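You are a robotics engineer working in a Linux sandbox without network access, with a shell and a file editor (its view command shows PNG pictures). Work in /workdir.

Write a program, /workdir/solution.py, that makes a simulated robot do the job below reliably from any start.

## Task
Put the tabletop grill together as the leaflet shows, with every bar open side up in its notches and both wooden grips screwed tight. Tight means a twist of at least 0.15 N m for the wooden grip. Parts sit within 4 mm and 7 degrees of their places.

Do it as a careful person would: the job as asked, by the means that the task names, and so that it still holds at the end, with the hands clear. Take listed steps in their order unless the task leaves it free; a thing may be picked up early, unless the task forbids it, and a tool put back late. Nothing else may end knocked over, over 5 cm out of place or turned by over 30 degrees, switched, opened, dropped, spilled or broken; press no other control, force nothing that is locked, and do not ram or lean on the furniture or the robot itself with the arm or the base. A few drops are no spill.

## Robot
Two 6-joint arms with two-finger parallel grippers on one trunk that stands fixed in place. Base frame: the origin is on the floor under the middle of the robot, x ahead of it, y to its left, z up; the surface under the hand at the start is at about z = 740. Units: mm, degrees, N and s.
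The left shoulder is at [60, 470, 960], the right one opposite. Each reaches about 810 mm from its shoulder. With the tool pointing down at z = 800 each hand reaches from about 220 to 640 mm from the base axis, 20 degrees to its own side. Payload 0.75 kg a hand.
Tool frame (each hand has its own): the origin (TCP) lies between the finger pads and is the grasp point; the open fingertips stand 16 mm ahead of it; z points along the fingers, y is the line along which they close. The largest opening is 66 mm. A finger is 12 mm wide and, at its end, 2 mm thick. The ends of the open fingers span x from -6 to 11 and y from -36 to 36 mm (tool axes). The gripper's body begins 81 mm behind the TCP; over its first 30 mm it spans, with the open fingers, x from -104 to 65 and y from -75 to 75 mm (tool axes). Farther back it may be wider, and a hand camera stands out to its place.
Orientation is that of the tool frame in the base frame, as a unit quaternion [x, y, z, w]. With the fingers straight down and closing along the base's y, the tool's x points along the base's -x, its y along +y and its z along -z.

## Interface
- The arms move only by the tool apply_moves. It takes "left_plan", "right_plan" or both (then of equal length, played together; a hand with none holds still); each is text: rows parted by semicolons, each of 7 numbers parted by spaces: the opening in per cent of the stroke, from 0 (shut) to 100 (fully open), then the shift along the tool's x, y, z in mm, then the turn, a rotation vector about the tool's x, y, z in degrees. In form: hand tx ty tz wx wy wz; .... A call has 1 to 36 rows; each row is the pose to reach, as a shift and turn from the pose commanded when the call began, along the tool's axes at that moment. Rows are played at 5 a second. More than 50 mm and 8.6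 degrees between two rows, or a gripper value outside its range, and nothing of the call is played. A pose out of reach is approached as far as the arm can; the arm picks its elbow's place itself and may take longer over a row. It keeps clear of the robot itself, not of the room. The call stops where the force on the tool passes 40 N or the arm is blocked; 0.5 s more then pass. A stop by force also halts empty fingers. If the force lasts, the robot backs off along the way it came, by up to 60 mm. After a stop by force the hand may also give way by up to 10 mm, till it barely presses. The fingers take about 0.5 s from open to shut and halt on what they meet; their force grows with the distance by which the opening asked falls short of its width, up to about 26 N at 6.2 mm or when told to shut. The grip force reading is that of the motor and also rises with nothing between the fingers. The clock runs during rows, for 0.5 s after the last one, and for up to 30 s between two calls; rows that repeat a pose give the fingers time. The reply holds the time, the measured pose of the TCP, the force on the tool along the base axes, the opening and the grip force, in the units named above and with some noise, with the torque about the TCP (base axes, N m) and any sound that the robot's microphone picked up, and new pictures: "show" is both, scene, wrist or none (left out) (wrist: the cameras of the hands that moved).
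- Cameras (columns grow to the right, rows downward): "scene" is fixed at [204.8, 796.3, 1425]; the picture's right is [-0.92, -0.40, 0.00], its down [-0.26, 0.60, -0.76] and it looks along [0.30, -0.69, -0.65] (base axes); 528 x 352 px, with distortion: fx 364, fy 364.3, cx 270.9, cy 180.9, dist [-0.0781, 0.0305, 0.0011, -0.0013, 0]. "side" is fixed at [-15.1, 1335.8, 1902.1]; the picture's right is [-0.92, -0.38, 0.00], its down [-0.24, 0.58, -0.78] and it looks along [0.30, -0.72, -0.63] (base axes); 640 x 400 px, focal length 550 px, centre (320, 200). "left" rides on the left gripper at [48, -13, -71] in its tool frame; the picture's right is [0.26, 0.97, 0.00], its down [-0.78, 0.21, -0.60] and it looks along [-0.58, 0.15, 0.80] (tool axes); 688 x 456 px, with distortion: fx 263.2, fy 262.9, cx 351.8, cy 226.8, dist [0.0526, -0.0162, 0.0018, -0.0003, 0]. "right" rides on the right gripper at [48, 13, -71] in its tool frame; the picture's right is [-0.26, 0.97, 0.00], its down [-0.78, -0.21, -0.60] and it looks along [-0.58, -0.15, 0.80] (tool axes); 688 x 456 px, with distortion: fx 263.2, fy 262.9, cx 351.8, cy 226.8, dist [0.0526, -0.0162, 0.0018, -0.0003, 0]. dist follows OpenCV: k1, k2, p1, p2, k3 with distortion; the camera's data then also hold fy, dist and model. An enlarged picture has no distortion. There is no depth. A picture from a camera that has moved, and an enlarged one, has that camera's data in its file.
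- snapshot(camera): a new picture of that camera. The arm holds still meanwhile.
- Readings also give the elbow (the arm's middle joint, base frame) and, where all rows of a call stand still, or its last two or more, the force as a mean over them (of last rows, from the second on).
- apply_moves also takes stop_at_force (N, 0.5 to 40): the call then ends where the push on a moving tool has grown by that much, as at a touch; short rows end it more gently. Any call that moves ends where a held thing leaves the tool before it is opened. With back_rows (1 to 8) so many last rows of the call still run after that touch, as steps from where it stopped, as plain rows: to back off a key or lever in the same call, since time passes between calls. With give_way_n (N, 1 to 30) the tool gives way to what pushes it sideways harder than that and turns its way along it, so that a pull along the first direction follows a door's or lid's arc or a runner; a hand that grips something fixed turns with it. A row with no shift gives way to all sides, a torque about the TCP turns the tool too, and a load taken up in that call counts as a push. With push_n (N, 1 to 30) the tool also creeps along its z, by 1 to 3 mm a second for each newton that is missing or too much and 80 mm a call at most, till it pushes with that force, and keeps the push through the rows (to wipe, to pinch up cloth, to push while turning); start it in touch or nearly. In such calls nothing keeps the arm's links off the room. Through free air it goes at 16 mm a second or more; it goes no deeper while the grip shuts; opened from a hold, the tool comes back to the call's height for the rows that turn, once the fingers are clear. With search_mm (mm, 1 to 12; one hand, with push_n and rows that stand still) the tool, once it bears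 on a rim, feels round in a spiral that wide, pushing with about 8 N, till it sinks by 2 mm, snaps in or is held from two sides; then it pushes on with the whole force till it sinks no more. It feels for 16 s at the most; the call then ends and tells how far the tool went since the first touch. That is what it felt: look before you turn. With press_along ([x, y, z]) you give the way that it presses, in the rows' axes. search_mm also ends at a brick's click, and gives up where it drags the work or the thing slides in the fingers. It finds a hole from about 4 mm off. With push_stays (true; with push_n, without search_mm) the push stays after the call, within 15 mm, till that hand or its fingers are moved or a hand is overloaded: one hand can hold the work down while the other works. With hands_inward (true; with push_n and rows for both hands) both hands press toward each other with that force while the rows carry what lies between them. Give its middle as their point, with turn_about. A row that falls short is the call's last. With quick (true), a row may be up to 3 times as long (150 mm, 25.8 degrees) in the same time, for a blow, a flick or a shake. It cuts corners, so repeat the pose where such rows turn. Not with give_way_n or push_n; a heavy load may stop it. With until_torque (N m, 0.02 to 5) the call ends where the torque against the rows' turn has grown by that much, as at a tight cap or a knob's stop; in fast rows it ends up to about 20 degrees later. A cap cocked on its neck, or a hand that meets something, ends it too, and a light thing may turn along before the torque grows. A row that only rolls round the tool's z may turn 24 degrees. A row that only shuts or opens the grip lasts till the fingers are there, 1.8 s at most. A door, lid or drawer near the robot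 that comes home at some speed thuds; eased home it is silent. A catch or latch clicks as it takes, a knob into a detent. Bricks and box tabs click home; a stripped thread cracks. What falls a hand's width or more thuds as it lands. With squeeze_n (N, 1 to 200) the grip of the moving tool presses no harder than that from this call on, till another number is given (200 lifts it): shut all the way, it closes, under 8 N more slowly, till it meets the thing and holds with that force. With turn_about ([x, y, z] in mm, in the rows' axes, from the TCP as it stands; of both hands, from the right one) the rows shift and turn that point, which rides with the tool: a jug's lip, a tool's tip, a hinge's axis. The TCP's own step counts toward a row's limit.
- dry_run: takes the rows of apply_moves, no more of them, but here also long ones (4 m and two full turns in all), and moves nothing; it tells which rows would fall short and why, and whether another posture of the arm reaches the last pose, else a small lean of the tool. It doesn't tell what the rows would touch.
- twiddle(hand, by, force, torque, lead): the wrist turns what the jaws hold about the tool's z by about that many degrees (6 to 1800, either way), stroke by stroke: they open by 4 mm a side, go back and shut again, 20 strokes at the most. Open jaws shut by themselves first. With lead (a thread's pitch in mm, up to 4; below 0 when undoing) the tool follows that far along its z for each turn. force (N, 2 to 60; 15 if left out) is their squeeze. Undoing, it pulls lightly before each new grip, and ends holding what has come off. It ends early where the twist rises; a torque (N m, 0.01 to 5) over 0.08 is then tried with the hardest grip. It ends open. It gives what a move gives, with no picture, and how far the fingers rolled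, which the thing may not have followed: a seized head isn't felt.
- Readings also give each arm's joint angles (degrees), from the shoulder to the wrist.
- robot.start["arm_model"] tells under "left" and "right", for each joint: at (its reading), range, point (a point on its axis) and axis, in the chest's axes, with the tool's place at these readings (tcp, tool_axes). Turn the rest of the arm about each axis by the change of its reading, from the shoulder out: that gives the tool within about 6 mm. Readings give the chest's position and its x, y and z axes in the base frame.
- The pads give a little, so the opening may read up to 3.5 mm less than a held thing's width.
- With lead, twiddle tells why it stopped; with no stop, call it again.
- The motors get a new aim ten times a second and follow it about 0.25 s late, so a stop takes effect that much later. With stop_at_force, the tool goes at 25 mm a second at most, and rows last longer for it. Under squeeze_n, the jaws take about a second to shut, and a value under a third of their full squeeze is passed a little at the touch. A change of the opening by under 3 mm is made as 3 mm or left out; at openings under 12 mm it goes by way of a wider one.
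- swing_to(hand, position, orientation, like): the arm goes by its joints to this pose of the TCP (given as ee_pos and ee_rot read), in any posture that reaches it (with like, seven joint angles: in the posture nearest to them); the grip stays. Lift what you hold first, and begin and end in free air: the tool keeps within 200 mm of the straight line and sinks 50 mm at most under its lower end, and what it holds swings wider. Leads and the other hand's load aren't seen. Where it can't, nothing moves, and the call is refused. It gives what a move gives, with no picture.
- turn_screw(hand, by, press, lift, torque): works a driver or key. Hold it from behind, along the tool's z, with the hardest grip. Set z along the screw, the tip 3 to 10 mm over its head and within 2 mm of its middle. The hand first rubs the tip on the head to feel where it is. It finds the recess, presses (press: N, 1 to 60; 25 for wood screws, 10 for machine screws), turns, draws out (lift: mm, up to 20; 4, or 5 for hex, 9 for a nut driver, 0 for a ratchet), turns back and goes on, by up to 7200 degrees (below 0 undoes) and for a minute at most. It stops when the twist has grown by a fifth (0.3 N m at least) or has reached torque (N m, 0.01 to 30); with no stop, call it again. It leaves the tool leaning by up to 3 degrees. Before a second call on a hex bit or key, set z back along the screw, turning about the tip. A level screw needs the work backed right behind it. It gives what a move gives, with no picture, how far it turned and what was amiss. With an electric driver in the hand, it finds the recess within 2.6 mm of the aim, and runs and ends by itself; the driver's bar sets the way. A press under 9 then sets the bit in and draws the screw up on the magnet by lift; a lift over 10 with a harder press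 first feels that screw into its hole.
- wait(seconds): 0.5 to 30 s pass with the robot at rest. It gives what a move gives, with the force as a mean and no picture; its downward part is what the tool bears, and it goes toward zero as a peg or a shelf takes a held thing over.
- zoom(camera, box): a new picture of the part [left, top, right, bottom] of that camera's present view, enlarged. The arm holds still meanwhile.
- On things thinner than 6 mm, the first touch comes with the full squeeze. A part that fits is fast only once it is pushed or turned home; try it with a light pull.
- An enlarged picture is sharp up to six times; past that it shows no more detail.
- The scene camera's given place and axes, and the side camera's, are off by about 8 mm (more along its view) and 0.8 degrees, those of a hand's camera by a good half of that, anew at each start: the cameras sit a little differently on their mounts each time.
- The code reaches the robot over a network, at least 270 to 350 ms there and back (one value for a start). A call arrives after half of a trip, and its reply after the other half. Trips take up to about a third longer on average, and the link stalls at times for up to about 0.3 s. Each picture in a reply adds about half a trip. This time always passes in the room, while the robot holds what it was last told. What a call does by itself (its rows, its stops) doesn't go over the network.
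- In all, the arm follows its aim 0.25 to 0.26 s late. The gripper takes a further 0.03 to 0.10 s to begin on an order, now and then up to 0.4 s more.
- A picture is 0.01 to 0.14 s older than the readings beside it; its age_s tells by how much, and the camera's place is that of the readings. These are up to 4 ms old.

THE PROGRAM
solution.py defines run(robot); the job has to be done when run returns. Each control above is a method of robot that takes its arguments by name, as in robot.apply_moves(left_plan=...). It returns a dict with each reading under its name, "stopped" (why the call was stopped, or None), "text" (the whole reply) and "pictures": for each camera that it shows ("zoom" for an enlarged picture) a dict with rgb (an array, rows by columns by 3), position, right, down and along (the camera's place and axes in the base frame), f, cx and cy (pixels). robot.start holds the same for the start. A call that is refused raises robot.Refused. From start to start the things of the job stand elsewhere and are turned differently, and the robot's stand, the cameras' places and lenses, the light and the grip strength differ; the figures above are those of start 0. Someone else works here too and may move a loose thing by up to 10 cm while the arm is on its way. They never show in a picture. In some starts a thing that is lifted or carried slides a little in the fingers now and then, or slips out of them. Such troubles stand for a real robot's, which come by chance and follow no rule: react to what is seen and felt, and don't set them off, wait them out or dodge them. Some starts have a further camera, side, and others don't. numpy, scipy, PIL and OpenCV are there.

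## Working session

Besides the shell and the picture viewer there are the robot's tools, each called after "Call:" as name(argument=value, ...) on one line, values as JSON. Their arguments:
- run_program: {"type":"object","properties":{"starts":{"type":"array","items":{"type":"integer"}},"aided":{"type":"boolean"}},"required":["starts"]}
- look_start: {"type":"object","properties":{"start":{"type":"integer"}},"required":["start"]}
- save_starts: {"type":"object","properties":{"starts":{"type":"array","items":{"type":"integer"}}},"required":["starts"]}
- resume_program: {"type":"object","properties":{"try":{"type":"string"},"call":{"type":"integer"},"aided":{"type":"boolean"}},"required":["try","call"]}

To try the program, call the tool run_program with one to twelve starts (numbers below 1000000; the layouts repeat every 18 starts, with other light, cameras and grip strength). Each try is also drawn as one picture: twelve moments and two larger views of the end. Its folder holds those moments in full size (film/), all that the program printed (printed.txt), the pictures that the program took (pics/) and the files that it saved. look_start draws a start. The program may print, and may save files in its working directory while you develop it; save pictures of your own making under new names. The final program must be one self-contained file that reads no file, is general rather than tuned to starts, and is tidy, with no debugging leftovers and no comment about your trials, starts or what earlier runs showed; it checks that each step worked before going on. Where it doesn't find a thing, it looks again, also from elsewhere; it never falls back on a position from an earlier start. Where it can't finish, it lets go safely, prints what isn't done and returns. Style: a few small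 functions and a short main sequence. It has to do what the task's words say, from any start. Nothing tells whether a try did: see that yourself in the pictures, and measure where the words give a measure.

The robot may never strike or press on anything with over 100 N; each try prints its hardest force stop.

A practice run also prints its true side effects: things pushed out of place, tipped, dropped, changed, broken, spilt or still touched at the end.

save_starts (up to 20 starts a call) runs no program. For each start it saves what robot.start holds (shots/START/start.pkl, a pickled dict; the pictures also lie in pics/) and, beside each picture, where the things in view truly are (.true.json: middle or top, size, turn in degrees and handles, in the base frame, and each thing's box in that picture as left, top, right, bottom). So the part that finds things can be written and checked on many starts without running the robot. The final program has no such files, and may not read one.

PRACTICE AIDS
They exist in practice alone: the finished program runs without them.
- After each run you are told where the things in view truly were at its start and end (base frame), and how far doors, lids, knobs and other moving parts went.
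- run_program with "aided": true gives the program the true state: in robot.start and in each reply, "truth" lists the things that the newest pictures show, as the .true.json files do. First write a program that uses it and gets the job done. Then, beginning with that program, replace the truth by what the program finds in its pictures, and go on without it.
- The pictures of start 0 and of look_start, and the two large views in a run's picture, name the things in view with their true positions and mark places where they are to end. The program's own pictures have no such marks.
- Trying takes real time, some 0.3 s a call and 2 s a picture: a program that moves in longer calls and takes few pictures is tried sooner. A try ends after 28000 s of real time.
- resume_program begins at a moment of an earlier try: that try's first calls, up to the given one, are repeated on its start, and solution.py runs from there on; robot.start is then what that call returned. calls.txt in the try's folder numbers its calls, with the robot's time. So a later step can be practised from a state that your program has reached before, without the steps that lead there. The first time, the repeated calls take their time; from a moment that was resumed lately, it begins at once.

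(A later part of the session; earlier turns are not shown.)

```bash
cd /workdir; ls; ls src dev; wc -l src/*; cat dev/hooks.py; cat dev/mk.sh
```

```text
dev
log.txt
pics
runs
shots
solution.py
src
start0
summ.py
dev:
ba0.py
cal.pkl
close_run.py
common.py
e1.py
e2.py
e3.py
e4.py
e5.py
e6.py
fb0.py
fing.py
fits.pkl
hooks.py
hunt0.pkl
hunt1.pkl
lay.py
lg.sh
lib0.py
mk.sh
mont.py
parts0.py
plot.py
rp.py
src_018
src_019
src_020
sub.py
survey_run.py
sv.py
t.py
t1.py
t10.py
t11.py
t12.py
t13.py
t14.py
t15.py
t16.py
t17.py
t18.py
t19.py
t2.py
t20.py
t21.py
t22.py
t23.py
t24.py
t25.py
t26.py
t27.py
t28.py
t29.py
t3.py
t30.py
t31.py
t32.py
t33.py
t34.py
t35.py
t36.py
t37.py
t38.py
t39.py
t4.py
t40.py
t41.py
t42.py
t43.py
t44.py
t45.py
t5.py
t6.py
t6b.py
t7.py
t8.py
vis0.py
x1.py
x2.py
x3.py

src:
a_geom.py
b_shapes.py
c_vision.py
d_world.py
e_parts.py
f_search.py
g_motion.py
h_look.py
i_plan.py
j_skills.py
k_drag.py
l_job.py
z_main.py
  132 src/a_geom.py
  166 src/b_shapes.py
  137 src/c_vision.py
  219 src/d_world.py
   56 src/e_parts.py
  207 src/f_search.py
  184 src/g_motion.py
  228 src/h_look.py
  108 src/i_plan.py
  195 src/j_skills.py
  112 src/k_drag.py
  131 src/l_job.py
   14 src/z_main.py
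 1889 total


# ======== development hooks
import pickle, time, traceback, os
np.set_printoptions(precision=2, suppress=True, linewidth=200)
LOG = open("log.txt", "w"); MOVES = []; DRAGS = []; STATE = {"n": 0, "t": 0, "pic": 0, "world": None, "cpu": time.process_time()}
def log(*a):
    print(f"[{STATE['n']:4d} {STATE['t']:5.0f}]", *a, file=LOG, flush=True)
def nm(t): return t.kind.name.split()[-1] + str(STATE["world"].things.index(t))
def rel(t):
    w = STATE["world"]
    if t.pose is None: return "lost"
    P = t.where(); c = carry(P, t.shape.middle[None])[0]
    s = f"c={c.round(1)} yaw={heading(P):.1f} tilt={np.degrees(np.arccos(min(1, P[2, 2]))):.1f}"
    if len(t.kind.seats) and w.box.pose is not None:
        st = step_of(inv(w.box.pose @ t.kind.seats[:, None] @ t.kind.spins).reshape(-1, 4, 4) @ P); k = (norm(st[:, 3:], axis=1) + norm(st[:, :3], axis=1) * .1).argmin()
        if norm(st[k, 3:]) < 60: s += f" seat{k // len(t.kind.spins)} {st[k]}"
    return s
class Spy:
    def __init__(self, robot): self.robot = robot; self.start = robot.start; self.Refused = robot.Refused
    def __getattr__(self, name):
        f = getattr(self.robot, name)
        def call(**k):
            r = f(**k); STATE["n"] += 1; STATE["t"] = r.get("time", STATE["t"]); STATE["last"] = r
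            if r.get("stopped"): log("STOPPED", name, r["stopped"])
            extra = [l for l in r["text"].splitlines() if l.strip() and not l.startswith(("time", "left_", "right_", "chest", "left joints", "right joints"))]
            if extra and name not in ("snapshot", "zoom"): log("  text", name, extra)
            if "truth" in r and r["truth"]: STATE["truth"] = r["truth"]
            return r
        return call
def wrap(name, before=None, after=None):
    f = globals()[name]
    def g(*a, **k):
        c = before(*a, **k) if before else None
        r = f(*a, **k)
        if after: after(r, c, *a, **k)
        return r
    globals()[name] = g
def draw(world, view, tag):
    pic = view.picture; im = np.ascontiguousarray((255 * (pic.rgb / 255.) ** (1 / 1.4)).astype(np.uint8))
    for t in world.known():
        M = world.relative(view, t)[0]
        for u in pic.project(carry(M, t.shape.points[visible(pic, t.shape, M, world.screens(view, t))])):
            cv2.circle(im, tuple(int(v) for v in np.round(u * 16)), 10, (0, 255, 255) if t.kind.grasps else (0, 255, 0), -1, cv2.LINE_AA, 4)
    cv2.putText(im, f"{view_id(view)} {view.arm.name} {tag}", (4, im.shape[0] - 8), 0, .6, (255, 255, 0), 2)
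    cv2.imwrite(f"v{view_id(view):04d}.jpg", im[..., ::-1], [cv2.IMWRITE_JPEG_QUALITY, 88])
def view_id(view): return view.picture.__dict__.setdefault("n", STATE["n"])
wrap("take_picture", after=lambda r, c, *a, **k: view_id(r))
_fit = World.fit; FITS = {}
def fit_(self, view, thing, spread):
    f = _fit(self, view, thing, spread)
    if f: FITS[thing] = (f, step_of(inv(self.relative(view, thing)[0] @ shift(*thing.shape.middle)) @ f.pose @ shift(*thing.shape.middle)))
    return f
World.fit = fit_
def observed(r, c, world, view, *a):
    log("  see", view_id(view), view.arm.name, f"f{view.picture.focal[0]:.0f}", " ".join(f"{nm(t)}{'' if t in r else '!'}:{f.count}/{f.quality:.2f}/{norm(g[3:]):.1f}" for t, (f, g) in FITS.items() if f.count > 25))
    for t in world.known():
        if t.holder: log("    held", nm(t), step_of(t.pose @ t.grasp.tool), rel(t), "sd", np.sqrt(world.doubt[t.slot, t.slot].diagonal()))
    draw(world, view, "")
wrap("observe", lambda *a: FITS.clear(), observed)
wrap("hunt", after=lambda r, c, w, t, trials, views, **k: (len(trials) and log("  hunt", nm(t), len(trials), rel(t)), r and t.kind.grasps and draw(w, views[-1], "hunt")))
def nudged(r, c, w, arm, tool, marks, *a):
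    e = carry(arm.tool(), marks) - carry(tool, marks); d = arm.tool()[:3, 3] - c
    log("    nudge", arm.name, "moved", d, "err", e.mean(0), f"max {norm(e[:, :2], axis=1).max():.1f} elbow {arm.q[2]:.0f} F", STATE["last"][arm.name + "_ft_force"])
wrap("nudge", lambda w, arm, *a: arm.tool()[:3, 3], nudged)
wrap("insert", lambda w, t, *a: log("insert", nm(t), rel(t)), lambda r, c, w, t, place, *a: log("inserted", round(r, 1), nm(t), step_of(inv(place) @ t.where())))
def followed(r, c, w, arm, path, **k):
    MOVES.append((arm.name, c[0], np.array(path), arm.sense.copy(), arm.aim.copy(), arm.q.copy(), bool(arm.held), k.get("onward", False)))
    if k.get("onward"): return
    e = step_of(inv(arm.tool(path[-1])) @ arm.tool()); log("    move", arm.name, len(path), "err", arm.tool(path[-1])[:3, :3] @ e[3:], f"{norm(e[:3]):.2f}", "dq", arm.q - path[-1], "F", STATE["last"][arm.name + "_ft_force"], "w", arm.width)
wrap("follow", lambda w, arm, path, **k: (arm.q.copy(), arm.sense.copy(), arm.aim.copy()), followed)
wrap("route", after=lambda r, c, w, t, goal, *a: log("route", nm(t), f"{r.cost:.1f}", r.arm.name, step_of(turn("y", 180) @ r.grasp.tool @ shift(4, 0, 16)).round(0), "goal" if r.final else f"relay {(r.board.pose @ r.place)[:3, 3].round()} {r.place[2, 2]:.1f}"))
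wrap("pick", lambda w, t, *a: log("pick", nm(t), rel(t)), lambda r, c, w, t, arm, *a: log("picked w", arm.width, step_of(t.pose @ t.grasp.tool)))
wrap("lower", lambda w, t, *a: log("lower", nm(t)))
wrap("leave", after=lambda r, c, w, t, *a: log("PUT", nm(t), rel(t)))
wrap("relocate", after=lambda r, c, w, t, *a: log("relocated", nm(t), rel(t)))
wrap("find", lambda w, ts: [log("FIND", nm(t), t.last) for t in ts if t.pose is None])
wrap("drag", lambda w, spot, target: (log("DRAG", spot[:2, 3], w.box.pose[:2, 3], heading(w.box.pose).round(1), "to", target[:2, 3], heading(target).round(1)), w.box.pose)[1],
     lambda r, c, w, spot, target: (DRAGS.append((spot, c, target, w.box.pose)), log("DRAGGED", w.box.pose[:2, 3], heading(w.box.pose).round(1), "short", shortfall(w, w.box.pose))))
def rolled(r, c, w, arm, angle, *a, **k):
    seat = min(w.box.pose @ WOODEN_GRIP.seats, key=lambda s: norm((s - arm.tool())[:3, 3])); T = inv(seat) @ arm.tool()
    log("  roll", arm.name, f"{c:.0f}->{arm.q[5] * arm.side:.0f} tcp", T[:3, 3], "w", arm.width, "T", arm.torque[2], "F", STATE["last"][arm.name + "_ft_force"])
wrap("roll", lambda w, arm, *a, **k: arm.q[5] * arm.side, rolled)
wrap("screw_tight", after=lambda r, c, w, t, *a: log("SCREWED", r))
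wrap("verify", lambda w, t, g, *a: log("VERIFY", nm(t), g[:3, 3], g[2, 2].round(2)), lambda r, c, w, t, *a: log("verified", r, rel(t)))
wrap("inspect", lambda w: log("INSPECT"))
wrap("put_back", lambda w, t: log("PUT_BACK", nm(t)))
wrap("let_go", lambda w, arm, *a: arm.held and log("let_go", rel(arm.held)))
wrap("survey", lambda w: STATE.update(world=w), lambda r, c, w: ([log("FOUND", nm(t), rel(t)) for t in w.things], [log(a.name, a.errors) for a in w.arms]))
_trouble = Trouble.__init__
def trouble_(self, *a): _trouble(self, *a); log("TROUBLE", *a)
Trouble.__init__ = trouble_
_run = run
def run(robot):
    try: _run(Spy(robot))
    except Exception: log(traceback.format_exc()); raise
    finally:
        pickle.dump(MOVES, open("moves.pkl", "wb")); pickle.dump(DRAGS, open("drags.pkl", "wb")); w = STATE["world"]
        for t in w.things: log("END", nm(t), rel(t))
        for a in w.arms: log(a.name, "trim", *a.trim)
        log("cpu", time.process_time() - STATE["cpu"])
#!/bin/bash
# mk.sh [extra files]: solution.py = sources + extras
cd /workdir; cat src/[a-z]_*.py "$@" > solution.py; python3 -c "
import ast;ast.parse(open('/workdir/solution.py').read())"; python3 -m pyflakes solution.py 2>/dev/null | head; wc -l solution.py
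```

```bash
cd /workdir; cat src/a_geom.py src/b_shapes.py src/c_vision.py
```

```text
"""Puts the tabletop grill together with two arms, guided by the hand cameras.

Every thing is a union of convex solids. Its edges are matched in the pictures, and one Kalman filter
keeps the places of the things together with the errors of the arms. Units: mm, degrees, N.
"""
import collections
import contextlib
import copy
import functools
import itertools

import cv2
import numpy as np
from numpy.linalg import inv, norm, solve
from scipy import ndimage
from scipy.spatial import ConvexHull
from scipy.spatial.transform import Rotation

TABLE = 740.0
DEG = np.pi / 180
RANDOM = np.random.default_rng(0)

Fit = collections.namedtuple("Fit", "pose quality count information pull")


# ---------------------------------------------------------------- frames and arm kinematics

def shift(x=0.0, y=0.0, z=0.0):
    p = np.stack(np.broadcast_arrays(x, y, z), -1)
    T = np.tile(np.eye(4), p.shape[:-1] + (1, 1))
    T[..., :3, 3] = p
    return T


def turn(axis, degrees):
    a = np.radians(degrees)
    i, j = {"x": (1, 2), "y": (2, 0), "z": (0, 1)}[axis]
    T = np.tile(np.eye(4), np.shape(a) + (1, 1))
    T[..., i, i] = T[..., j, j] = np.cos(a)
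    T[..., j, i], T[..., i, j] = np.sin(a), -np.sin(a)
    return T


def frame(step):
    """The frame for a rotation vector followed by a shift (six numbers)."""
    step = np.asarray(step, float)
    T = shift(*step.T[3:])
    T[..., :3, :3] = Rotation.from_rotvec(step[..., :3] * DEG).as_matrix()
    return T


def step_of(T):
    return np.concatenate([Rotation.from_matrix(T[..., :3, :3]).as_rotvec() / DEG, T[..., :3, 3]], -1)


def adjoint(T):
    """Carries a small step from the axes of T into the axes that T is given in."""
    R = T[:3, :3]
    return np.block([[R, np.zeros((3, 3))], [np.cross(T[:3, 3], R.T).T * DEG, R]])


def carry(T, points):
    return points @ np.swapaxes(T[..., :3, :3], -1, -2) + T[..., None, :3, 3]


def unit(v):
    return v / (norm(v, axis=-1, keepdims=True) + 1e-12)


def heading(T):
    return np.degrees(np.arctan2(T[..., 1, 0], T[..., 0, 0]))


def batches(rows):
    return np.array_split(rows, 1 + len(rows) // 300)


def grid(*axes):
    return [a.ravel() for a in np.meshgrid(*axes, indexing="ij")]


UPPER_ARM, FOREARM, HAND = np.array([59.55, 0, 300]), 300.0, 199.74
JOINT_LOW = np.array([-100, -95, 31, -168, 12, -170])
JOINT_HIGH = np.array([100, 68, 165, 168, 122, 170])


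def shoulder(side):
    """side is 1 for the right arm and -1 for the left one."""
    return np.array([60, -470 * side, 960.0])


def links(side, q):
    """The frames after each of the six joints; the last one is the tool."""
    q = np.moveaxis(q, -1, 0)
    steps = [shift(*shoulder(side)) @ turn("z", side * q[0]), turn("y", q[1]), shift(*UPPER_ARM) @ turn("y", q[2]),
             shift(z=FOREARM) @ turn("z", side * q[3]), turn("y", q[4]), shift(z=HAND) @ turn("z", side * q[5])]
    return list(itertools.accumulate(steps, np.matmul))


def forward(side, q):
    return links(side, q)[-1]


def jacobian(side, q):
    """Columns: the step in base axes that one degree of each joint makes."""
    axes = zip(links(side, q), (2, 1, 1, 2, 1, 2))
    return np.column_stack([adjoint(T)[:, k] * (side if k == 2 else 1) for T, k in axes])


def inverse(side, T):
    """Joint angles for tool poses; where these are out of reach the tool falls short, with the elbow past its limit."""
    x, y, z = np.moveaxis(T[..., :3, 3] - HAND * T[..., :3, 2] - shoulder(side), -1, 0)
    upper, crook = norm(UPPER_ARM), np.degrees(np.arctan2(UPPER_ARM[0], UPPER_ARM[2]))
    bend = np.arccos(np.clip((x * x + y * y + z * z - upper ** 2 - FOREARM ** 2) / (2 * upper * FOREARM), -1, 0.96))
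    waist = np.degrees(np.arctan2(y, x))
    lean = np.degrees(np.arctan2(np.hypot(x, y), z) - np.arctan2(FOREARM * np.sin(bend), upper + FOREARM * np.cos(bend)))
    W = turn("y", -lean - bend / DEG) @ turn("z", -waist) @ T
    wrist = np.degrees([side * np.arctan2(W[..., 1, 2], W[..., 0, 2]), np.arccos(np.clip(W[..., 2, 2], -1, 1)),
                        side * np.arctan2(W[..., 2, 1], -W[..., 2, 0])])
    return np.stack([side * waist, lean - crook, bend / DEG + crook, *wrist], -1)


def joint_room(q):
    """Degrees left to the nearest joint limit; negative beyond it."""
    return np.minimum(q - JOINT_LOW, JOINT_HIGH - q).min(-1)


def camera_mount(side):
    quaternion = (0.19172, 0.24915, -0.75234, -0.5789) if side > 0 else (0.24915, 0.19172, -0.5789, -0.75234)
    return frame([*Rotation.from_quat(quaternion).as_rotvec() / DEG, 48.2, 12.6 * side, -70.8])


# ---------------------------------------------------------------- shapes

def block(xs, ys, zs):
    return np.column_stack(grid(xs, ys, zs)).astype(float)


def prism(outline, ends, axis):
    return np.concatenate([np.insert(np.array(outline, float), axis, end, 1) for end in ends])


def circle(x, y, z, radius, count=24):
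    a = np.linspace(0, 2 * np.pi, count + 1)
    return np.column_stack([x + radius * np.cos(a), y + radius * np.sin(a), np.full(count + 1, z)])


def lathe(x, y, profile, count=24):
    return np.concatenate([circle(x, y, z, radius, count)[1:] for radius, z in profile])


def mirrored(solids, axis):
    return solids + [s * np.where(np.arange(3) == axis, -1, 1) for s in solids]


def skin(solids, spacing):
    """Points spread over the edges and faces of convex solids."""
    points = []
    for solid in solids:
        for triangle in solid[ConvexHull(solid).simplices]:
            n = int(norm(triangle - np.roll(triangle, 1, 0), axis=1).max() / spacing * 1.5) + 1
            points.append(np.array([(i, j, n - i - j) for i in range(n + 1) for j in range(n + 1 - i)]) @ triangle / n)
    corners = np.concatenate(solids)
    points = np.concatenate(points)
    return np.concatenate([corners, points[np.unique(np.round(points / spacing), axis=0, return_index=True)[1]]])


def facets(corners):
    """The planes of a convex solid, and its edges as rows of two ends and two normals."""
    hull = ConvexHull(corners)
    normals, edges = hull.equations[:, :3], []
    for i, k in np.ndindex(hull.neighbors.shape):
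        j = hull.neighbors[i, k]
        if i < j and normals[i] @ normals[j] < 0.9999:
            edges.append([*corners[np.delete(hull.simplices[i], k)], normals[i], normals[j]])
    return np.unique(hull.equations.round(5) + 0.0, axis=0), edges


class Shape:
    """A union of convex solids with sample points on its edges and drawn lines, those of rare directions first."""

    def __init__(self, solids, lines=(), spacing=4.0, outlined=None):
        self.solids, self.lines = solids, list(lines)
        planes, edges = zip(*map(facets, solids))
        self.planes, self.firsts = np.concatenate(planes), np.cumsum([0] + [len(p) for p in planes[:-1]])
        self.corners = np.concatenate(solids)
        self.low, self.high = self.corners.min(0), self.corners.max(0)
        self.middle, self.radius = (self.low + self.high) / 2, norm(self.high - self.low) / 2
        drawn = [[a, b, np.zeros(3), np.zeros(3)] for line in lines for a, b in zip(line, line[1:])]
        edges = np.array(sum(edges[:outlined], drawn))
        counts = np.maximum(1, np.round(norm(edges[:, 1] - edges[:, 0], axis=1) / spacing)).astype(int)
        a, b, n1, n2 = np.repeat(edges, counts, 0).transpose(1, 0, 2)
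        points = a + (b - a) * np.concatenate([(np.arange(n) + 0.5) / n for n in counts])[:, None]
        along, smooth = unit(b - a), (n1 * n2).sum(1) > 0.8
        buried = np.mean([self.distance(points + 0.3 * (np.cos(t) * n1 + np.sin(t) * np.cross(along, n1))) < 0
                          for t in (np.arange(16) + 0.5) * np.pi / 8], 0)
        keep = np.flatnonzero((buried < np.where(smooth, 0.55, 0.43)) | ~n1.any(1))
        common = (along[keep] @ (along[keep].T @ along[keep]) * along[keep]).sum(1)
        keep = keep[np.argsort(RANDOM.random(len(keep)) * common ** 0.7)]
        self.points, self.along, self.n1, self.n2, self.smooth = (v[keep] for v in (points, along, n1, n2, smooth))

    def skin(self):
        return skin(self.solids, 5)

    def heights(self, points):
        return points @ self.planes[:, :3].T + self.planes[:, 3]

    def distance(self, points):
        """About how far points lie outside the shape; negative inside."""
        return np.maximum.reduceat(self.heights(points), self.firsts, -1).min(-1)

    def hides(self, points, eye, grow=-0.12):
        height = self.heights(points)
        rise = self.heights(eye) - height
        rise[abs(rise) < 1e-9] = 1e-9
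        t = (grow - height) / rise
        enter = np.maximum.reduceat(np.where(rise < 0, t, 0), self.firsts, 1)
        leave = np.minimum.reduceat(np.where(rise > 0, t, 1), self.firsts, 1)
        return (np.maximum(enter, 0) < np.minimum(leave, 1)).any(1)

    def seen_from(self, eye):
        """Indices of the edge points that show; a rounded surface has an edge only on its outline."""
        ray = eye - self.points
        shown = np.flatnonzero(~self.smooth | ((ray * self.n1).sum(1) * (ray * self.n2).sum(1) < 0))
        return shown[~self.hides(self.points[shown], eye)]


def tray(x, y, floor, top, wall):
    return ([block((-x, x), (-y, y), floor)] + mirrored([block((-x, x), (y - wall, y), (floor[1], top))], 1)
            + mirrored([block((x - wall, x), (wall - y, y - wall), (floor[1], top))], 0))


def firebox_shape():
    """Origin: on the table under the middle of the board, which stands on feet. The ring is toward -y."""
    end = tray(122, 72, (46, 50), 95, 3)[:3] + mirrored([block((-40, 40), (39, 42), (50, 57))], 1)
    half = [block((119, 122), (-69, 69), (50, 80)), block((86.5, 89.5), (-20, 20), (50, 57)),
            prism([(-47.4, 80), (47.4, 80), (47.4, 92), (44.4, 95), (-44.4, 95), (-47.4, 92)], (119, 122), 0),
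            block((90, 109.3), (-102.8, -72), (75.3, 78.3)), block((90, 109.3), (-102.8, -100), (78.3, 85)),
            block((90, 109.3), (-75, -72), (78.3, 85)), block((106.5, 109.3), (-100, -75), (78.3, 85))]
    half += mirrored([prism([(52.6, 80), (69, 80), (69, 95), (55.6, 95), (52.6, 92)], (119, 122), 0),
                      block((105, 119), (55, 69), (17, 46))], 1)
    box = [s + (0, 17.5, 0) for s in end + mirrored(half, 0)]
    board = [block((-1, 1), (-1, 1), (0, 5)), block((-190, 190), (-102.5, 102.5), (5, 17)), lathe(0, -78.5, [(20.8, 17), (20.8, 26)])]
    studs = mirrored([lathe(168, 0, [(3, 17), (3, 29.5)], 12)], 0)
    return Shape(board + box + studs, [circle(0, -78.5, 26, 17.7)])


def bearer_shape():
    teeth = [prism([(x, 28), (x + 30, 28), (x + 21, 37), (x + 9, 37)], (-2, 2), 1) for x in range(-90, 90, 30)]
    ends = mirrored([prism([(90, 28), (130, 28), (130, 37), (99, 37)], (-2, 2), 1)], 0)
    return Shape([block((-117.5, 117.5), (-2, 2), (0, 8.3)), block((-130, 130), (-2, 2), (8.3, 28))] + teeth + ends)


def bar_shape():
    flank, wall = [(0, 0), (8, 8), (6.7, 8.5), (0, 1.8)], [(8, 8), (8, 17.5), (6.7, 17.5), (6.7, 8.5)]
    lugs = mirrored([prism([(38.3, 1), (47, 1), (47, -1), (44, -4.3), (38.3, -4.3)], (-1.2, 1.2), 1)], 0)
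    return Shape(mirrored([prism(flank, (-88, 88), 0), prism(wall, (-88, 88), 0)], 1) + lugs, spacing=3)


def board_shape():
    holders = [block((68, 92), (y + 2.9 * s, y + 8.6 * s), (8, 19.5)) for y in (56, 94) for s in (1, -1)]
    pegs = [lathe(125, y, [(2.3, 8), (2.3, 16)], 12) for y in (-35, -85)]
    return Shape([block((-160, 160), (-112.5, 112.5), (0, 8))] + mirrored(holders, 0) + pegs, outlined=1)


def rack_shape():
    teeth = [prism([(y, 14.5), (y + 30, 14.5), (y + 22.5, 22), (y + 7.5, 22)], (56, 64), 0) for y in range(-90, 90, 30)]
    teeth += mirrored([prism([(90, 14.5), (106, 14.5), (106, 22), (97.5, 22)], (56, 64), 0)], 1)
    rails = mirrored([block((56, 64), (-106, 106), (8, 14.5))] + teeth, 0)
    return Shape([block((-105, 105), (-112.5, 112.5), (0, 8))] + rails, outlined=1)


def gripper_solids(width):
    sections = [(16, -1, 9, 0, 2), (-36, -21, 19, 5, 25), (-50, -27, 32, 7, 30), (-81, -27, 24, 7, 30)]
    finger = np.concatenate([block((x0, x1), (width / 2 + y0, width / 2 + y1), [z]) for z, x0, x1, y0, y1 in sections])
    return mirrored([finger], 1) + [
        block((-27, 24), (-75, 75), (-111, -81)), block((-32, 32), (-35, 35), (-215, -111)),
        prism([(-104, -95), (-62, -113), (-72, -136), (-114, -118)], (-23, 23), 1),
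        prism([(40, -76), (60, -62), (72, -80), (52, -94)], (-27, 27), 1)]


def finger_shape():
    """The clear edges of the open fingers, which show how the hand camera sits on its mount."""
    ends = [((7.3, 33.2, 15.8), (0.7, 33, 15.7)), ((-1.5, 33.2, 13.6), (-25.7, 40.1, -47.7)),
            ((1, 35.5, -4.7), (-15.8, 40.2, -50.1)), ((3, 35.7, -5.7), (9.1, 39.3, -39.1)),
            ((9.2, 35.6, 14.3), (17.2, 54.8, -28.4))]
    return Shape(gripper_solids(66)[3:4], mirrored([np.linspace(a, b, 2) for a, b in ends], 1), 1.5)


FIREBOX, BEARER, BAR, BOARD, RACK = firebox_shape(), bearer_shape(), bar_shape(), board_shape(), rack_shape()
PAN = Shape(tray(85, 37.5, (0, 2), 19.5, 2) + [block((-18.5, 18.5), (-2.8, 2.8), (2, 37.5))], spacing=3)
GUTTER = Shape(tray(105, 11, (0, 1.6), 16.5, 1.6), [circle(0, 0, 1.6, 3.7, 40)], 3)
CUP = Shape([lathe(0, 0, [(14.5, 0), (16.3, 0.8), (17, 2.5), (17, 34)])], [circle(0, 0, 34, 14.3)], 2)
GRIP = Shape([lathe(0, 0, [(11, 0), (11, 12)]),
              lathe(0, 0, [(11, 12), (13, 13.8), (13.8, 16.5), (13.8, 45), (13.1, 47.5), (11.3, 49.3), (8.8, 50)])], spacing=2)


# ---------------------------------------------------------------- pictures

class Picture:
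    """A hand camera's picture without distortion or colour cast. Poses given to it are in the camera's axes."""

    def __init__(self, data, cast=0):
        rgb, size = data["rgb"], data["rgb"].shape[1::-1]
        lens = np.array([[data["f"], 0, data["cx"]], [0, data.get("fy", data["f"]), data["cy"]], [0, 0, 1]])
        if "dist" in data:
            straight = cv2.getOptimalNewCameraMatrix(lens, np.array(data["dist"]), size, 0)[0]
            rgb, lens = cv2.undistort(rgb, lens, np.array(data["dist"]), None, straight), straight
        self.rgb, self.size, self.focal, self.centre = rgb, np.array(size), lens.diagonal()[:2], lens[:2, 2]
        self.log, self.blind = cv2.GaussianBlur(np.log(rgb.astype(np.float32) + 20) - cast, (0, 0), 0.8), 0

    def project(self, points):
        return self.focal * points[..., :2] / np.maximum(points[..., 2:], 1) + self.centre

    def shows(self, points, border=4):
        pixels = self.project(points)
        return (points[..., 2] > 20) & (pixels > border).all(-1) & (pixels < self.size - 1 - border).all(-1)

    def at(self, image, pixels, border=cv2.BORDER_CONSTANT):
        """Reads an image at a table of pixels."""
        parts = np.array_split(pixels.astype(np.float32), 1 + len(pixels) // 30000)
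        return np.concatenate([cv2.remap(image, part, None, cv2.INTER_LINEAR, borderMode=border) for part in parts])

    def normals(self, points, along):
        tangent = unit(self.project(points + 0.1 * along) - self.project(points))
        return tangent[..., ::-1] * (-1, 1)

    @functools.lru_cache(24)
    def field(self, blur):
        """How clearly an edge runs through each pixel, as a vector at twice the angle of its normal."""
        if blur:
            return cv2.GaussianBlur(self.field(0), (0, 0), blur)
        gx, gy = (cv2.Sobel(self.log, cv2.CV_32F, *order) / 4 for order in ((1, 0), (0, 1)))
        doubled = np.dstack([(gx * gx - gy * gy).sum(2), (2 * gx * gy).sum(2)]) * (1 - self.blind)
        return unit(doubled) * np.clip((np.sqrt(norm(doubled, axis=2, keepdims=True)) - 0.03) / 0.2, 0, 1)

    def without(self, pixels):
        """A copy that is blind to the edges at these pixels."""
        picture, mask = copy.copy(self), np.zeros(self.size[::-1], np.uint8)
        mask[tuple(np.round(pixels).astype(int).T[::-1])] = 1
        picture.blind = cv2.dilate(mask, np.ones((5, 5), np.uint8))[..., None]
        return picture

    def rate(self, pixels, normals, blur):
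        """For each row of pixels, how well the picture's edges agree with the given normals."""
        doubled = np.stack([normals[..., 0] ** 2 - normals[..., 1] ** 2, 2 * normals.prod(-1)], -1)
        return (self.at(self.field(blur), pixels) * doubled.astype(np.float32)).sum(-1).mean(-1)

    def tint(self, points, weights):
        """How well the colours at each row of points suit a thing, from -1 to 1."""
        colours = self.at(self.log, self.project(points))
        return (np.clip(colours @ weights[:3] + weights[3], -1, 1) * self.shows(points)).mean(-1)

    def nearest_edges(self, pixels, normals, reach):
        """How far along its normal each pixel's nearest edge lies, and how clear it is (0 to 1)."""
        steps = np.arange(-reach - 2, reach + 3)
        across = pixels[:, None] + normals[:, None] * steps[:, None]
        profile = np.mean([self.at(self.log, across + t * normals[:, None, ::-1] * (1, -1), cv2.BORDER_REPLICATE)
                           for t in (-3, -1.5, 0, 1.5, 3)], 0)
        slope = norm(profile[:, 2:] - profile[:, :-2], axis=2)
        peaks = (slope[:, 1:-1] >= slope[:, :-2]) & (slope[:, 1:-1] > slope[:, 2:])
        best = (np.minimum(slope[:, 1:-1], 0.3) * peaks * np.exp(-2 * (steps[2:-2] / reach) ** 2)).argmax(1)
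        rows = np.arange(len(best))
        a, b, c = (slope[rows, best + k] for k in range(3))
        offset = steps[2:-2][best] + np.clip(0.5 * (a - c) / (a - 2 * b + c - 1e-9), -0.5, 0.5)
        return offset, np.clip((b - 0.025) / 0.1, 0, 1) * peaks[rows, best]

    def slopes(self, pose, points):
        """How the pixels of a shape's points move with a small step of the shape."""
        moved = carry(pose @ frame(1e-3 * np.eye(6)), points)
        return np.moveaxis(self.project(moved) - self.project(carry(pose, points)), 0, -1) * 1e3


def unhidden(picture, points, screens):
    """Indices of the points that the picture shows; screens are (shape, pose, margin) that may hide them."""
    shown = np.flatnonzero(picture.shows(points))
    for screen, place, margin in screens:
        own, eye = carry(inv(place), points[shown]), inv(place)[:3, 3]
        near = np.flatnonzero(norm(np.cross(unit(own - eye), screen.middle - eye), axis=1) < screen.radius + margin)
        if len(near):
            shown = np.delete(shown, near[screen.hides(own[near], eye, margin)])
    return shown


def visible(picture, shape, pose, screens):
    shown = shape.seen_from(inv(pose)[:3, 3])
    return shown[unhidden(picture, carry(pose, shape.points[shown]), screens)]


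def sweep(picture, shape, shown, pose, doubt):
    """Tries many poses drawn with the covariance doubt, then ever closer round the best ones."""
    shown = shown[:160]
    points, root = carry(pose, shape.points[shown]), np.linalg.cholesky(doubt)
    pixels, normals = picture.project(points), picture.normals(points, shape.along[shown] @ pose[:3, :3].T)
    moves = (picture.slopes(pose, shape.points[shown]) @ root).astype(np.float32)
    spread = np.sqrt((moves ** 2).sum((1, 2)).mean())
    draws, scale = np.zeros((1, 6)), 1.3
    while scale * spread > 0.5:
        blur = np.clip(np.round(scale * spread / 3) / 2, 0.5, 4)
        children = np.repeat(draws, (int(min(3000, 300 * spread)) if len(draws) == 1 else 750) // len(draws), 0)
        draws = np.concatenate([draws, children + scale * RANDOM.normal(size=children.shape)])
        shifted = pixels + (draws.astype(np.float32) @ moves.reshape(-1, 6).T).reshape(len(draws), -1, 2)
        score = picture.rate(shifted, normals, blur)
        score -= 0.006 * abs(score.max()) * (draws ** 2).sum(1)
        draws, scale = draws[np.argsort(-score)[:25]], scale * 0.45
    return pose @ frame(root @ draws[0]), norm(moves @ draws[0], axis=1).mean()


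def align(picture, shape, pose, doubt, screens=()):
    """Fits a shape's edges near a pose; None where too little of it shows."""
    start, prior, moved = pose, inv(doubt), np.inf
    for share in (1, 0.15, 0):
        if moved > 2:
            shown = visible(picture, shape, pose, screens)
        if len(shown) < 12:
            return None
        if share and moved > 8:
            pose, moved = sweep(picture, shape, shown, pose, share * doubt)
    for reach in (4, 3, 3):
        points = carry(pose, shape.points[shown])
        normals = picture.normals(points, shape.along[shown] @ pose[:3, :3].T)
        offset, clarity = picture.nearest_edges(picture.project(points), normals, reach)
        J = np.einsum("ni,nij->nj", normals, picture.slopes(pose, shape.points[shown]))
        scale = picture.focal[0] / points[:, 2]
        trust, step = clarity * np.minimum(1, 0.6 * scale) / (6 + scale ** 2), np.zeros(6)
        for _ in range(3):
            weight = trust / (1 + ((offset - J @ step) / (0.4 * reach)) ** 2) ** 2
            information, pull = J.T @ (J * weight[:, None]), J.T @ (weight * offset)
            step = solve(information + prior, pull - prior @ step_of(inv(start) @ pose))
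        pose = pose @ frame(step)
    met = clarity * (abs(offset - J @ step) < 1 + 0.15 * scale)
    return Fit(pose, met.mean(), len(shown), information, pull - information @ step)
```

```bash
cd /workdir; cat src/d_world.py src/e_parts.py
```

```text
# ---------------------------------------------------------------- what is known of arms and things

FINGERS = finger_shape()
OPEN = 66.0


@functools.lru_cache(None)
def gripper_shape(width, solids=None):
    return Shape(gripper_solids(width)[:solids], spacing=50)


def variance(spread):
    return np.diag(np.square(np.array(spread, float)))


class Arm:
    """An arm's readings and errors: offsets of its six joints, of its base and of its camera."""

    def __init__(self, name, start):
        self.name, self.side = name, 1 if name == "right" else -1
        self.errors, self.slot, self.mount = np.zeros(18), None, camera_mount(self.side)
        self.aim, self.sense, self.trim, self.opening, self.held = None, np.zeros(6), np.zeros((2, 6)), OPEN, None
        self.adrift = False
        self.sample = Picture(start["pictures"][name])
        self.cast = self.colour_cast()
        self.read(start)
        self.bias = (self.given_tool(start["pictures"][name]) - forward(self.side, self.q))[:3, 3]

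    def colour_cast(self):
        """The fingers serve as a grey card."""
        spots = np.concatenate(mirrored([np.linspace((4, 34, 4), (12, 44, -32), 20)], 1))
        colour = np.median(self.sample.at(self.sample.log, self.sample.project(carry(inv(self.mount), spots))[None])[0], 0)
        return colour - colour.mean()

    def read(self, reply):
        """The joint readings are coarse, so the finer reading of the tool's place sharpens them."""
        q = np.delete(reply[self.name + "_joint angles"], 2)
        tcp = forward(self.side, q)[:3, 3]
        J = (adjoint(shift(*-tcp)) @ jacobian(self.side, q))[3:]
        self.q = q + np.linalg.pinv(J) @ (reply[self.name + "_ee_pos"] - tcp)
        self.width, self.torque = reply[self.name + "_grip_width"], reply[self.name + "_torque"]

    def given_tool(self, data):
        axes = Rotation.from_matrix(np.column_stack([data["right"], data["down"], data["along"]]))
        return frame([*axes.as_rotvec() / DEG, *data["position"]]) @ inv(self.mount)

    def base(self):
        return shift(*shoulder(self.side)) @ frame(self.errors[6:12]) @ shift(*-shoulder(self.side))

    def tool(self, q=None):
        """Where the tool truly is at these joint readings."""
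        return self.base() @ forward(self.side, (self.q if q is None else q) + self.errors[:6])

    def joints(self, tool):
        """The joint readings at which the tool truly is at this pose."""
        return inverse(self.side, inv(self.base()) @ tool) - self.errors[:6]

    def lens(self):
        return self.mount @ frame(self.errors[12:])

    def tool_slopes(self, q):
        return np.hstack([jacobian(self.side, q + self.errors[:6]), adjoint(shift(*shoulder(self.side))), np.zeros((6, 6))])

    def first_doubt(self):
        """The hand may be turned by some degrees against its reading, but is shifted by some millimetres only."""
        doubt = variance([1.2, 0.8, 0.8, 2.5, 2, 2.5, 0.15, 0.15, 0.05, 2, 2, 1.2, 0.5, 0.5, 0.5, 4, 4, 8])
        middle = shift(400, -100 * self.side, 800)
        G = (adjoint(inv(middle)) @ self.tool_slopes(inverse(self.side, middle @ turn("y", 180))))[3:]
        return inv(inv(doubt) + G.T @ G / 5 ** 2)


class Thing:
    """pose is in the base frame, in the tool's axes while an arm holds the thing, and None while it is lost."""

    def __init__(self, kind):
        self.kind, self.pose, self.holder, self.grasp, self.slot, self.tight = kind, None, None, None, None, False
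        self.last, self.source, self.failures, self.misses = (450, 0), None, 0, 0

    @property
    def shape(self):
        return self.kind.shape

    def where(self):
        return self.holder.tool() @ self.pose if self.holder else self.pose

    def bears(self, poses):
        return (abs(inv(self.pose) @ poses)[..., :2, 3] < self.shape.high[:2]).all(-1)

    def lose(self):
        if self.pose is not None:
            self.last = tuple(self.where()[:2, 3])
        if self.holder:
            self.holder.held = None
        self.pose, self.holder, self.tight = None, None, False


View = collections.namedtuple("View", "picture arm q width")


def camera_of(view):
    return view.arm.tool(view.q) @ view.arm.lens()


class World:
    """A Kalman filter over the errors of both arms and the poses of all things."""

    def __init__(self, robot, arms, things):
        self.robot, self.arms, self.things, self.barriers, self.table = robot, arms, things, [], None
        self.box, self.board, self.rack = things[:3]
        self.tries = collections.Counter()
        ends = np.cumsum([18] * len(arms) + [6] * len(things))
        for member, first, end in zip(arms + things, [0, *ends], ends):
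            member.slot = slice(first, end)
        self.doubt = np.eye(ends[-1])
        for arm in arms:
            self.doubt[arm.slot, arm.slot] = arm.first_doubt()

    def known(self, *but):
        return [thing for thing in self.things if thing.pose is not None and thing not in but]

    def riders(self, board):
        """The parts that stand on a board, or in the firebox."""
        parts = [thing for thing in self.known() if thing.kind.grasps and not thing.holder and not board.kind.grasps]
        return [part for part in parts if board.bears(part.pose)]

    def other(self, arm):
        return self.arms[arm is self.arms[0]]

    def save(self):
        return self.doubt.copy(), [arm.errors.copy() for arm in self.arms], [thing.pose for thing in self.things]

    def restore(self, saved):
        self.doubt = saved[0].copy()
        for arm, errors in zip(self.arms, saved[1]):
            arm.errors = errors.copy()
        for thing, pose in zip(self.things, saved[2]):
            thing.pose = pose

    def put(self, thing, pose, spread):
        """Starts anew on a thing's pose; spread is along the base's axes, or the tool's for a held thing."""
        thing.pose, thing.misses = pose, 0
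        self.doubt[thing.slot] = self.doubt[:, thing.slot] = 0
        self.doubt[thing.slot, thing.slot] = self.own_axes(thing, spread)

    def loosen(self, thing, spread):
        """Allows that a thing has moved, together with what stands on it."""
        G = np.zeros((len(self.doubt), 6))
        for other in [thing] + self.riders(thing):
            G[other.slot] = adjoint(inv(other.pose) @ thing.pose)
        self.doubt += G @ self.own_axes(thing, spread) @ G.T

    def drift(self, arm, travelled):
        """An arm's errors are not quite the same in another posture."""
        joints = slice(arm.slot.start, arm.slot.start + 6)
        self.doubt[joints, joints] += variance([0.03, 0.04, 0.04, 0.1, 0.1, 0.1]) * min(1, travelled.max() / 40)

    def own_axes(self, thing, spread):
        middle = carry(thing.pose, thing.shape.middle[None])[0]
        A = adjoint(inv(thing.pose) @ shift(*middle))
        return A @ variance(spread) @ A.T

    def relative(self, view, thing):
        """A thing's pose in a view, and how it depends on all unknowns."""
        camera, G = camera_of(view), np.zeros((6, len(self.doubt)))
        place = view.arm.tool(view.q) @ thing.pose if thing.holder is view.arm else thing.where()
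        A = adjoint(inv(place))
        G[:, thing.slot] = np.eye(6)
        G[:, view.arm.slot][:, 12:] = -A @ adjoint(camera)
        if thing.holder is not view.arm:
            G[:, view.arm.slot] -= A @ view.arm.tool_slopes(view.q)
            if thing.holder:
                G[:, thing.holder.slot] += A @ thing.holder.tool_slopes(thing.holder.q)
        return inv(camera) @ place, G

    def screens(self, view, *but):
        """Whatever may stand between the camera and a thing."""
        back = inv(camera_of(view))
        hands = [(gripper_shape(round(view.width), 2), inv(view.arm.lens()), 1.0)]
        hands += [(gripper_shape(round(arm.width)), back @ arm.tool(), 3.0) for arm in self.arms if arm is not view.arm]
        return hands + [(other.shape, back @ other.where(), -0.3) for other in self.known(*but)]

    def fit(self, view, thing, spread):
        pose, G = self.relative(view, thing)
        doubt = G @ self.doubt @ G.T + self.own_axes(thing, spread)
        return align(view.picture, thing.shape, pose, doubt, self.screens(view, thing))

    def learn(self, view, thing, fit, spread=None):
        """Takes a fit in. One that contradicts what was known shows that the thing has moved by up to spread."""
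        H, noise, total = fit.information, self.own_axes(thing, (0.05, 0.05, 0.05, 0.2, 0.2, 0.2)), 0
        pose, G = self.relative(view, thing)
        gap = step_of(inv(pose) @ fit.pose)
        if spread and gap @ solve(np.eye(6) + H @ (G @ self.doubt @ G.T + noise), H @ gap) > 20:
            self.loosen(thing, spread)
        for _ in range(3):
            gain = self.doubt @ G.T @ inv(np.eye(6) + H @ (G @ self.doubt @ G.T + noise))
            change = gain @ (fit.pull + H @ (gap + (G * total).sum(1))) - total
            total = total + change
            for arm in self.arms:
                arm.errors += change[arm.slot]
            for other in self.known():
                other.pose = other.pose @ frame(change[other.slot])
            shrink = gain @ H @ G @ self.doubt
            pose, G = self.relative(view, thing)
            gap = step_of(inv(pose) @ fit.pose)
        self.doubt -= (shrink + shrink.T) / 2

    def learn_mount(self, arm, pictures):
        """The fingers alone stay sharp in the mean of an arm's pictures."""
        picture = copy.copy(pictures[0])
        picture.log = np.log(np.mean([np.exp(p.log) for p in pictures], 0))
        mount = slice(arm.slot.start + 12, arm.slot.stop)
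        A = adjoint(arm.mount)
        fit = max((align(picture, FINGERS, inv(arm.mount @ shift(z=z)), A @ self.doubt[mount, mount] @ A.T)
                   for z in (-8, 0, 8)), key=lambda fit: fit.quality)
        arm.errors[12:] = step_of(inv(fit.pose @ arm.mount))
        self.doubt[mount, mount] = variance((0.25, 0.25, 0.25, 0.35, 0.35, 0.4))
        return fit.quality > 0.65


# ---------------------------------------------------------------- the parts and their places

Kind = collections.namedtuple("Kind", "name shape tint core least stances spins grasps seats", defaults=[(), ()])
Grasp = collections.namedtuple("Grasp", "tool opening width cost")

GREY, RED, AMBER = np.array([-6, 0, 6, 1.8]), np.array([3, -3, 0, -1.7]), np.array([2, 0, -2, -0.7])
ANY_COLOUR = np.array([0, 0, 0, 0.5])
ONE_WAY, BOTH_WAYS, ALL_ROUND = turn("z", [0]), turn("z", [0, 180]), turn("z", np.arange(0, 360, 15))
RACK_SEATS, HOLDER_SEATS, PEG_SEATS = shift(0, np.arange(-90, 91, 30), 14.5), shift(0, [56, 94], 8), shift(125, [-35, -85], 8)


def loaded(carrier, part, seats):
    return Shape(carrier.solids + [carry(seat, solid) for seat in seats for solid in part.solids], spacing=6)


def pinches(offsets, ys, z, opening, width, cost=0):
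    """Grasps across a long part with the fingertips down to height z; the hand may lean along the part."""
    return [Grasp(shift(x, y, z + abs(lean) / 14) @ turn("y", 180 + lean) @ shift(-4, 0, -16), opening, width,
                  cost + (lean / 25) ** 2 + 1.5 * (x / max(1, *offsets)) ** 2)
            for x in offsets for y in ys for lean in range(-40, 41, 8)]


def round_grasps(z, depth, leans, opening, width):
    """Grasps across a round part's axis at height z, with the fingertips depth beyond that point."""
    return [Grasp(shift(z=z) @ turn("y", 180 + lean) @ shift(-3 * (lean != 0), 0, depth - 16), opening, width, 0)
            for lean in leans]


def along(half, y, z):
    return block(np.linspace(-half, half, 8 // len(y)), y, [z])


BOX = Kind("firebox", FIREBOX, GREY, along(100, (-30, 65), 60), 0.5, ONE_WAY, ONE_WAY)
PARTS_BOARD = Kind("parts board", loaded(BOARD, BEARER, HOLDER_SEATS), GREY, along(110, (56, 94), 26), 0.4, ONE_WAY, ONE_WAY)
BAR_RACK = Kind("bar rack", loaded(RACK, BAR, RACK_SEATS), GREY, along(70, (-60, 60), 24), 0.4, ONE_WAY, BOTH_WAYS)
COAL_PAN = Kind("coal pan", PAN, GREY, along(72, (-25, 25), 10), 0.52, ONE_WAY, BOTH_WAYS,
                pinches((-8, 0, 8), [0], 20, 22, 5.6), shift([0], 17.5, 50))
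GREASE_CUP = Kind("grease cup", CUP, RED, block((-9, 9), (-9, 9), (8, 26)), 0.25, turn("y", [0, 90]), ALL_ROUND,
                  round_grasps(26, 6, (0, 12, -12, 24, -24, 36, -36), 46, 34) + round_grasps(17, 6, (45, -45, 90, -90), 46, 34),
                  shift([0], -78.5, 19))
GREASE_GUTTER = Kind("grease gutter", GUTTER, GREY, along(95, [0], 8), 0.55, turn("x", [0, 90]), BOTH_WAYS,
                     pinches((-40, -20, 0, 20, 40), (-10.2, 10.2), 6, 11, 1.6), shift([0], -70, 78.3))
NOTCHED_BEARER = Kind("bearer", BEARER, GREY, along(115, [0], 18), 0.42, turn("x", [0, 90]), BOTH_WAYS,
                      pinches((-30, -15, 0, 15, 30), [0], 14, 18, 4) + pinches((-30, -15, 15, 30), [0], 20, 14, 4, 2),
                      shift(0, [67.5, -32.5], 72))
GRILL_BAR = Kind("bar", BAR, GREY, along(80, [0], 9), 0.55, turn("x", [0, 61, 90, 180]), BOTH_WAYS,
                 pinches((-30, -15, 0, 15, 30), [0], 8.5, 24, 16) + pinches((-20, 0, 20), (-7.35, 7.35), 9.5, 11, 1.3, 8),
                 shift(np.arange(-90, 91, 30), 17.5, 100) @ turn("z", 90))
WOODEN_GRIP = Kind("wooden grip", GRIP, AMBER, block((-6, 6), (-6, 6), (6, 40)), 0.55, turn("y", [0, 90]), ALL_ROUND,
                   round_grasps(43, 6, [0], 38, 27.6) + round_grasps(36, 7, (25, -25, 40, -40, 50, -50, 65, -65, 90, -90), 38, 27.6)
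                   + round_grasps(28, 7, (115, -115, 135, -135), 38, 27.6)
                   + [Grasp(shift(z=25) @ turn("x", 90) @ shift(-3, 0, -9), 62, 50, 2)],
                   shift([-168, 168], 0, 19))
LEAFLET_ORDER = (COAL_PAN, GREASE_CUP, GREASE_GUTTER, NOTCHED_BEARER, GRILL_BAR, WOODEN_GRIP)
```

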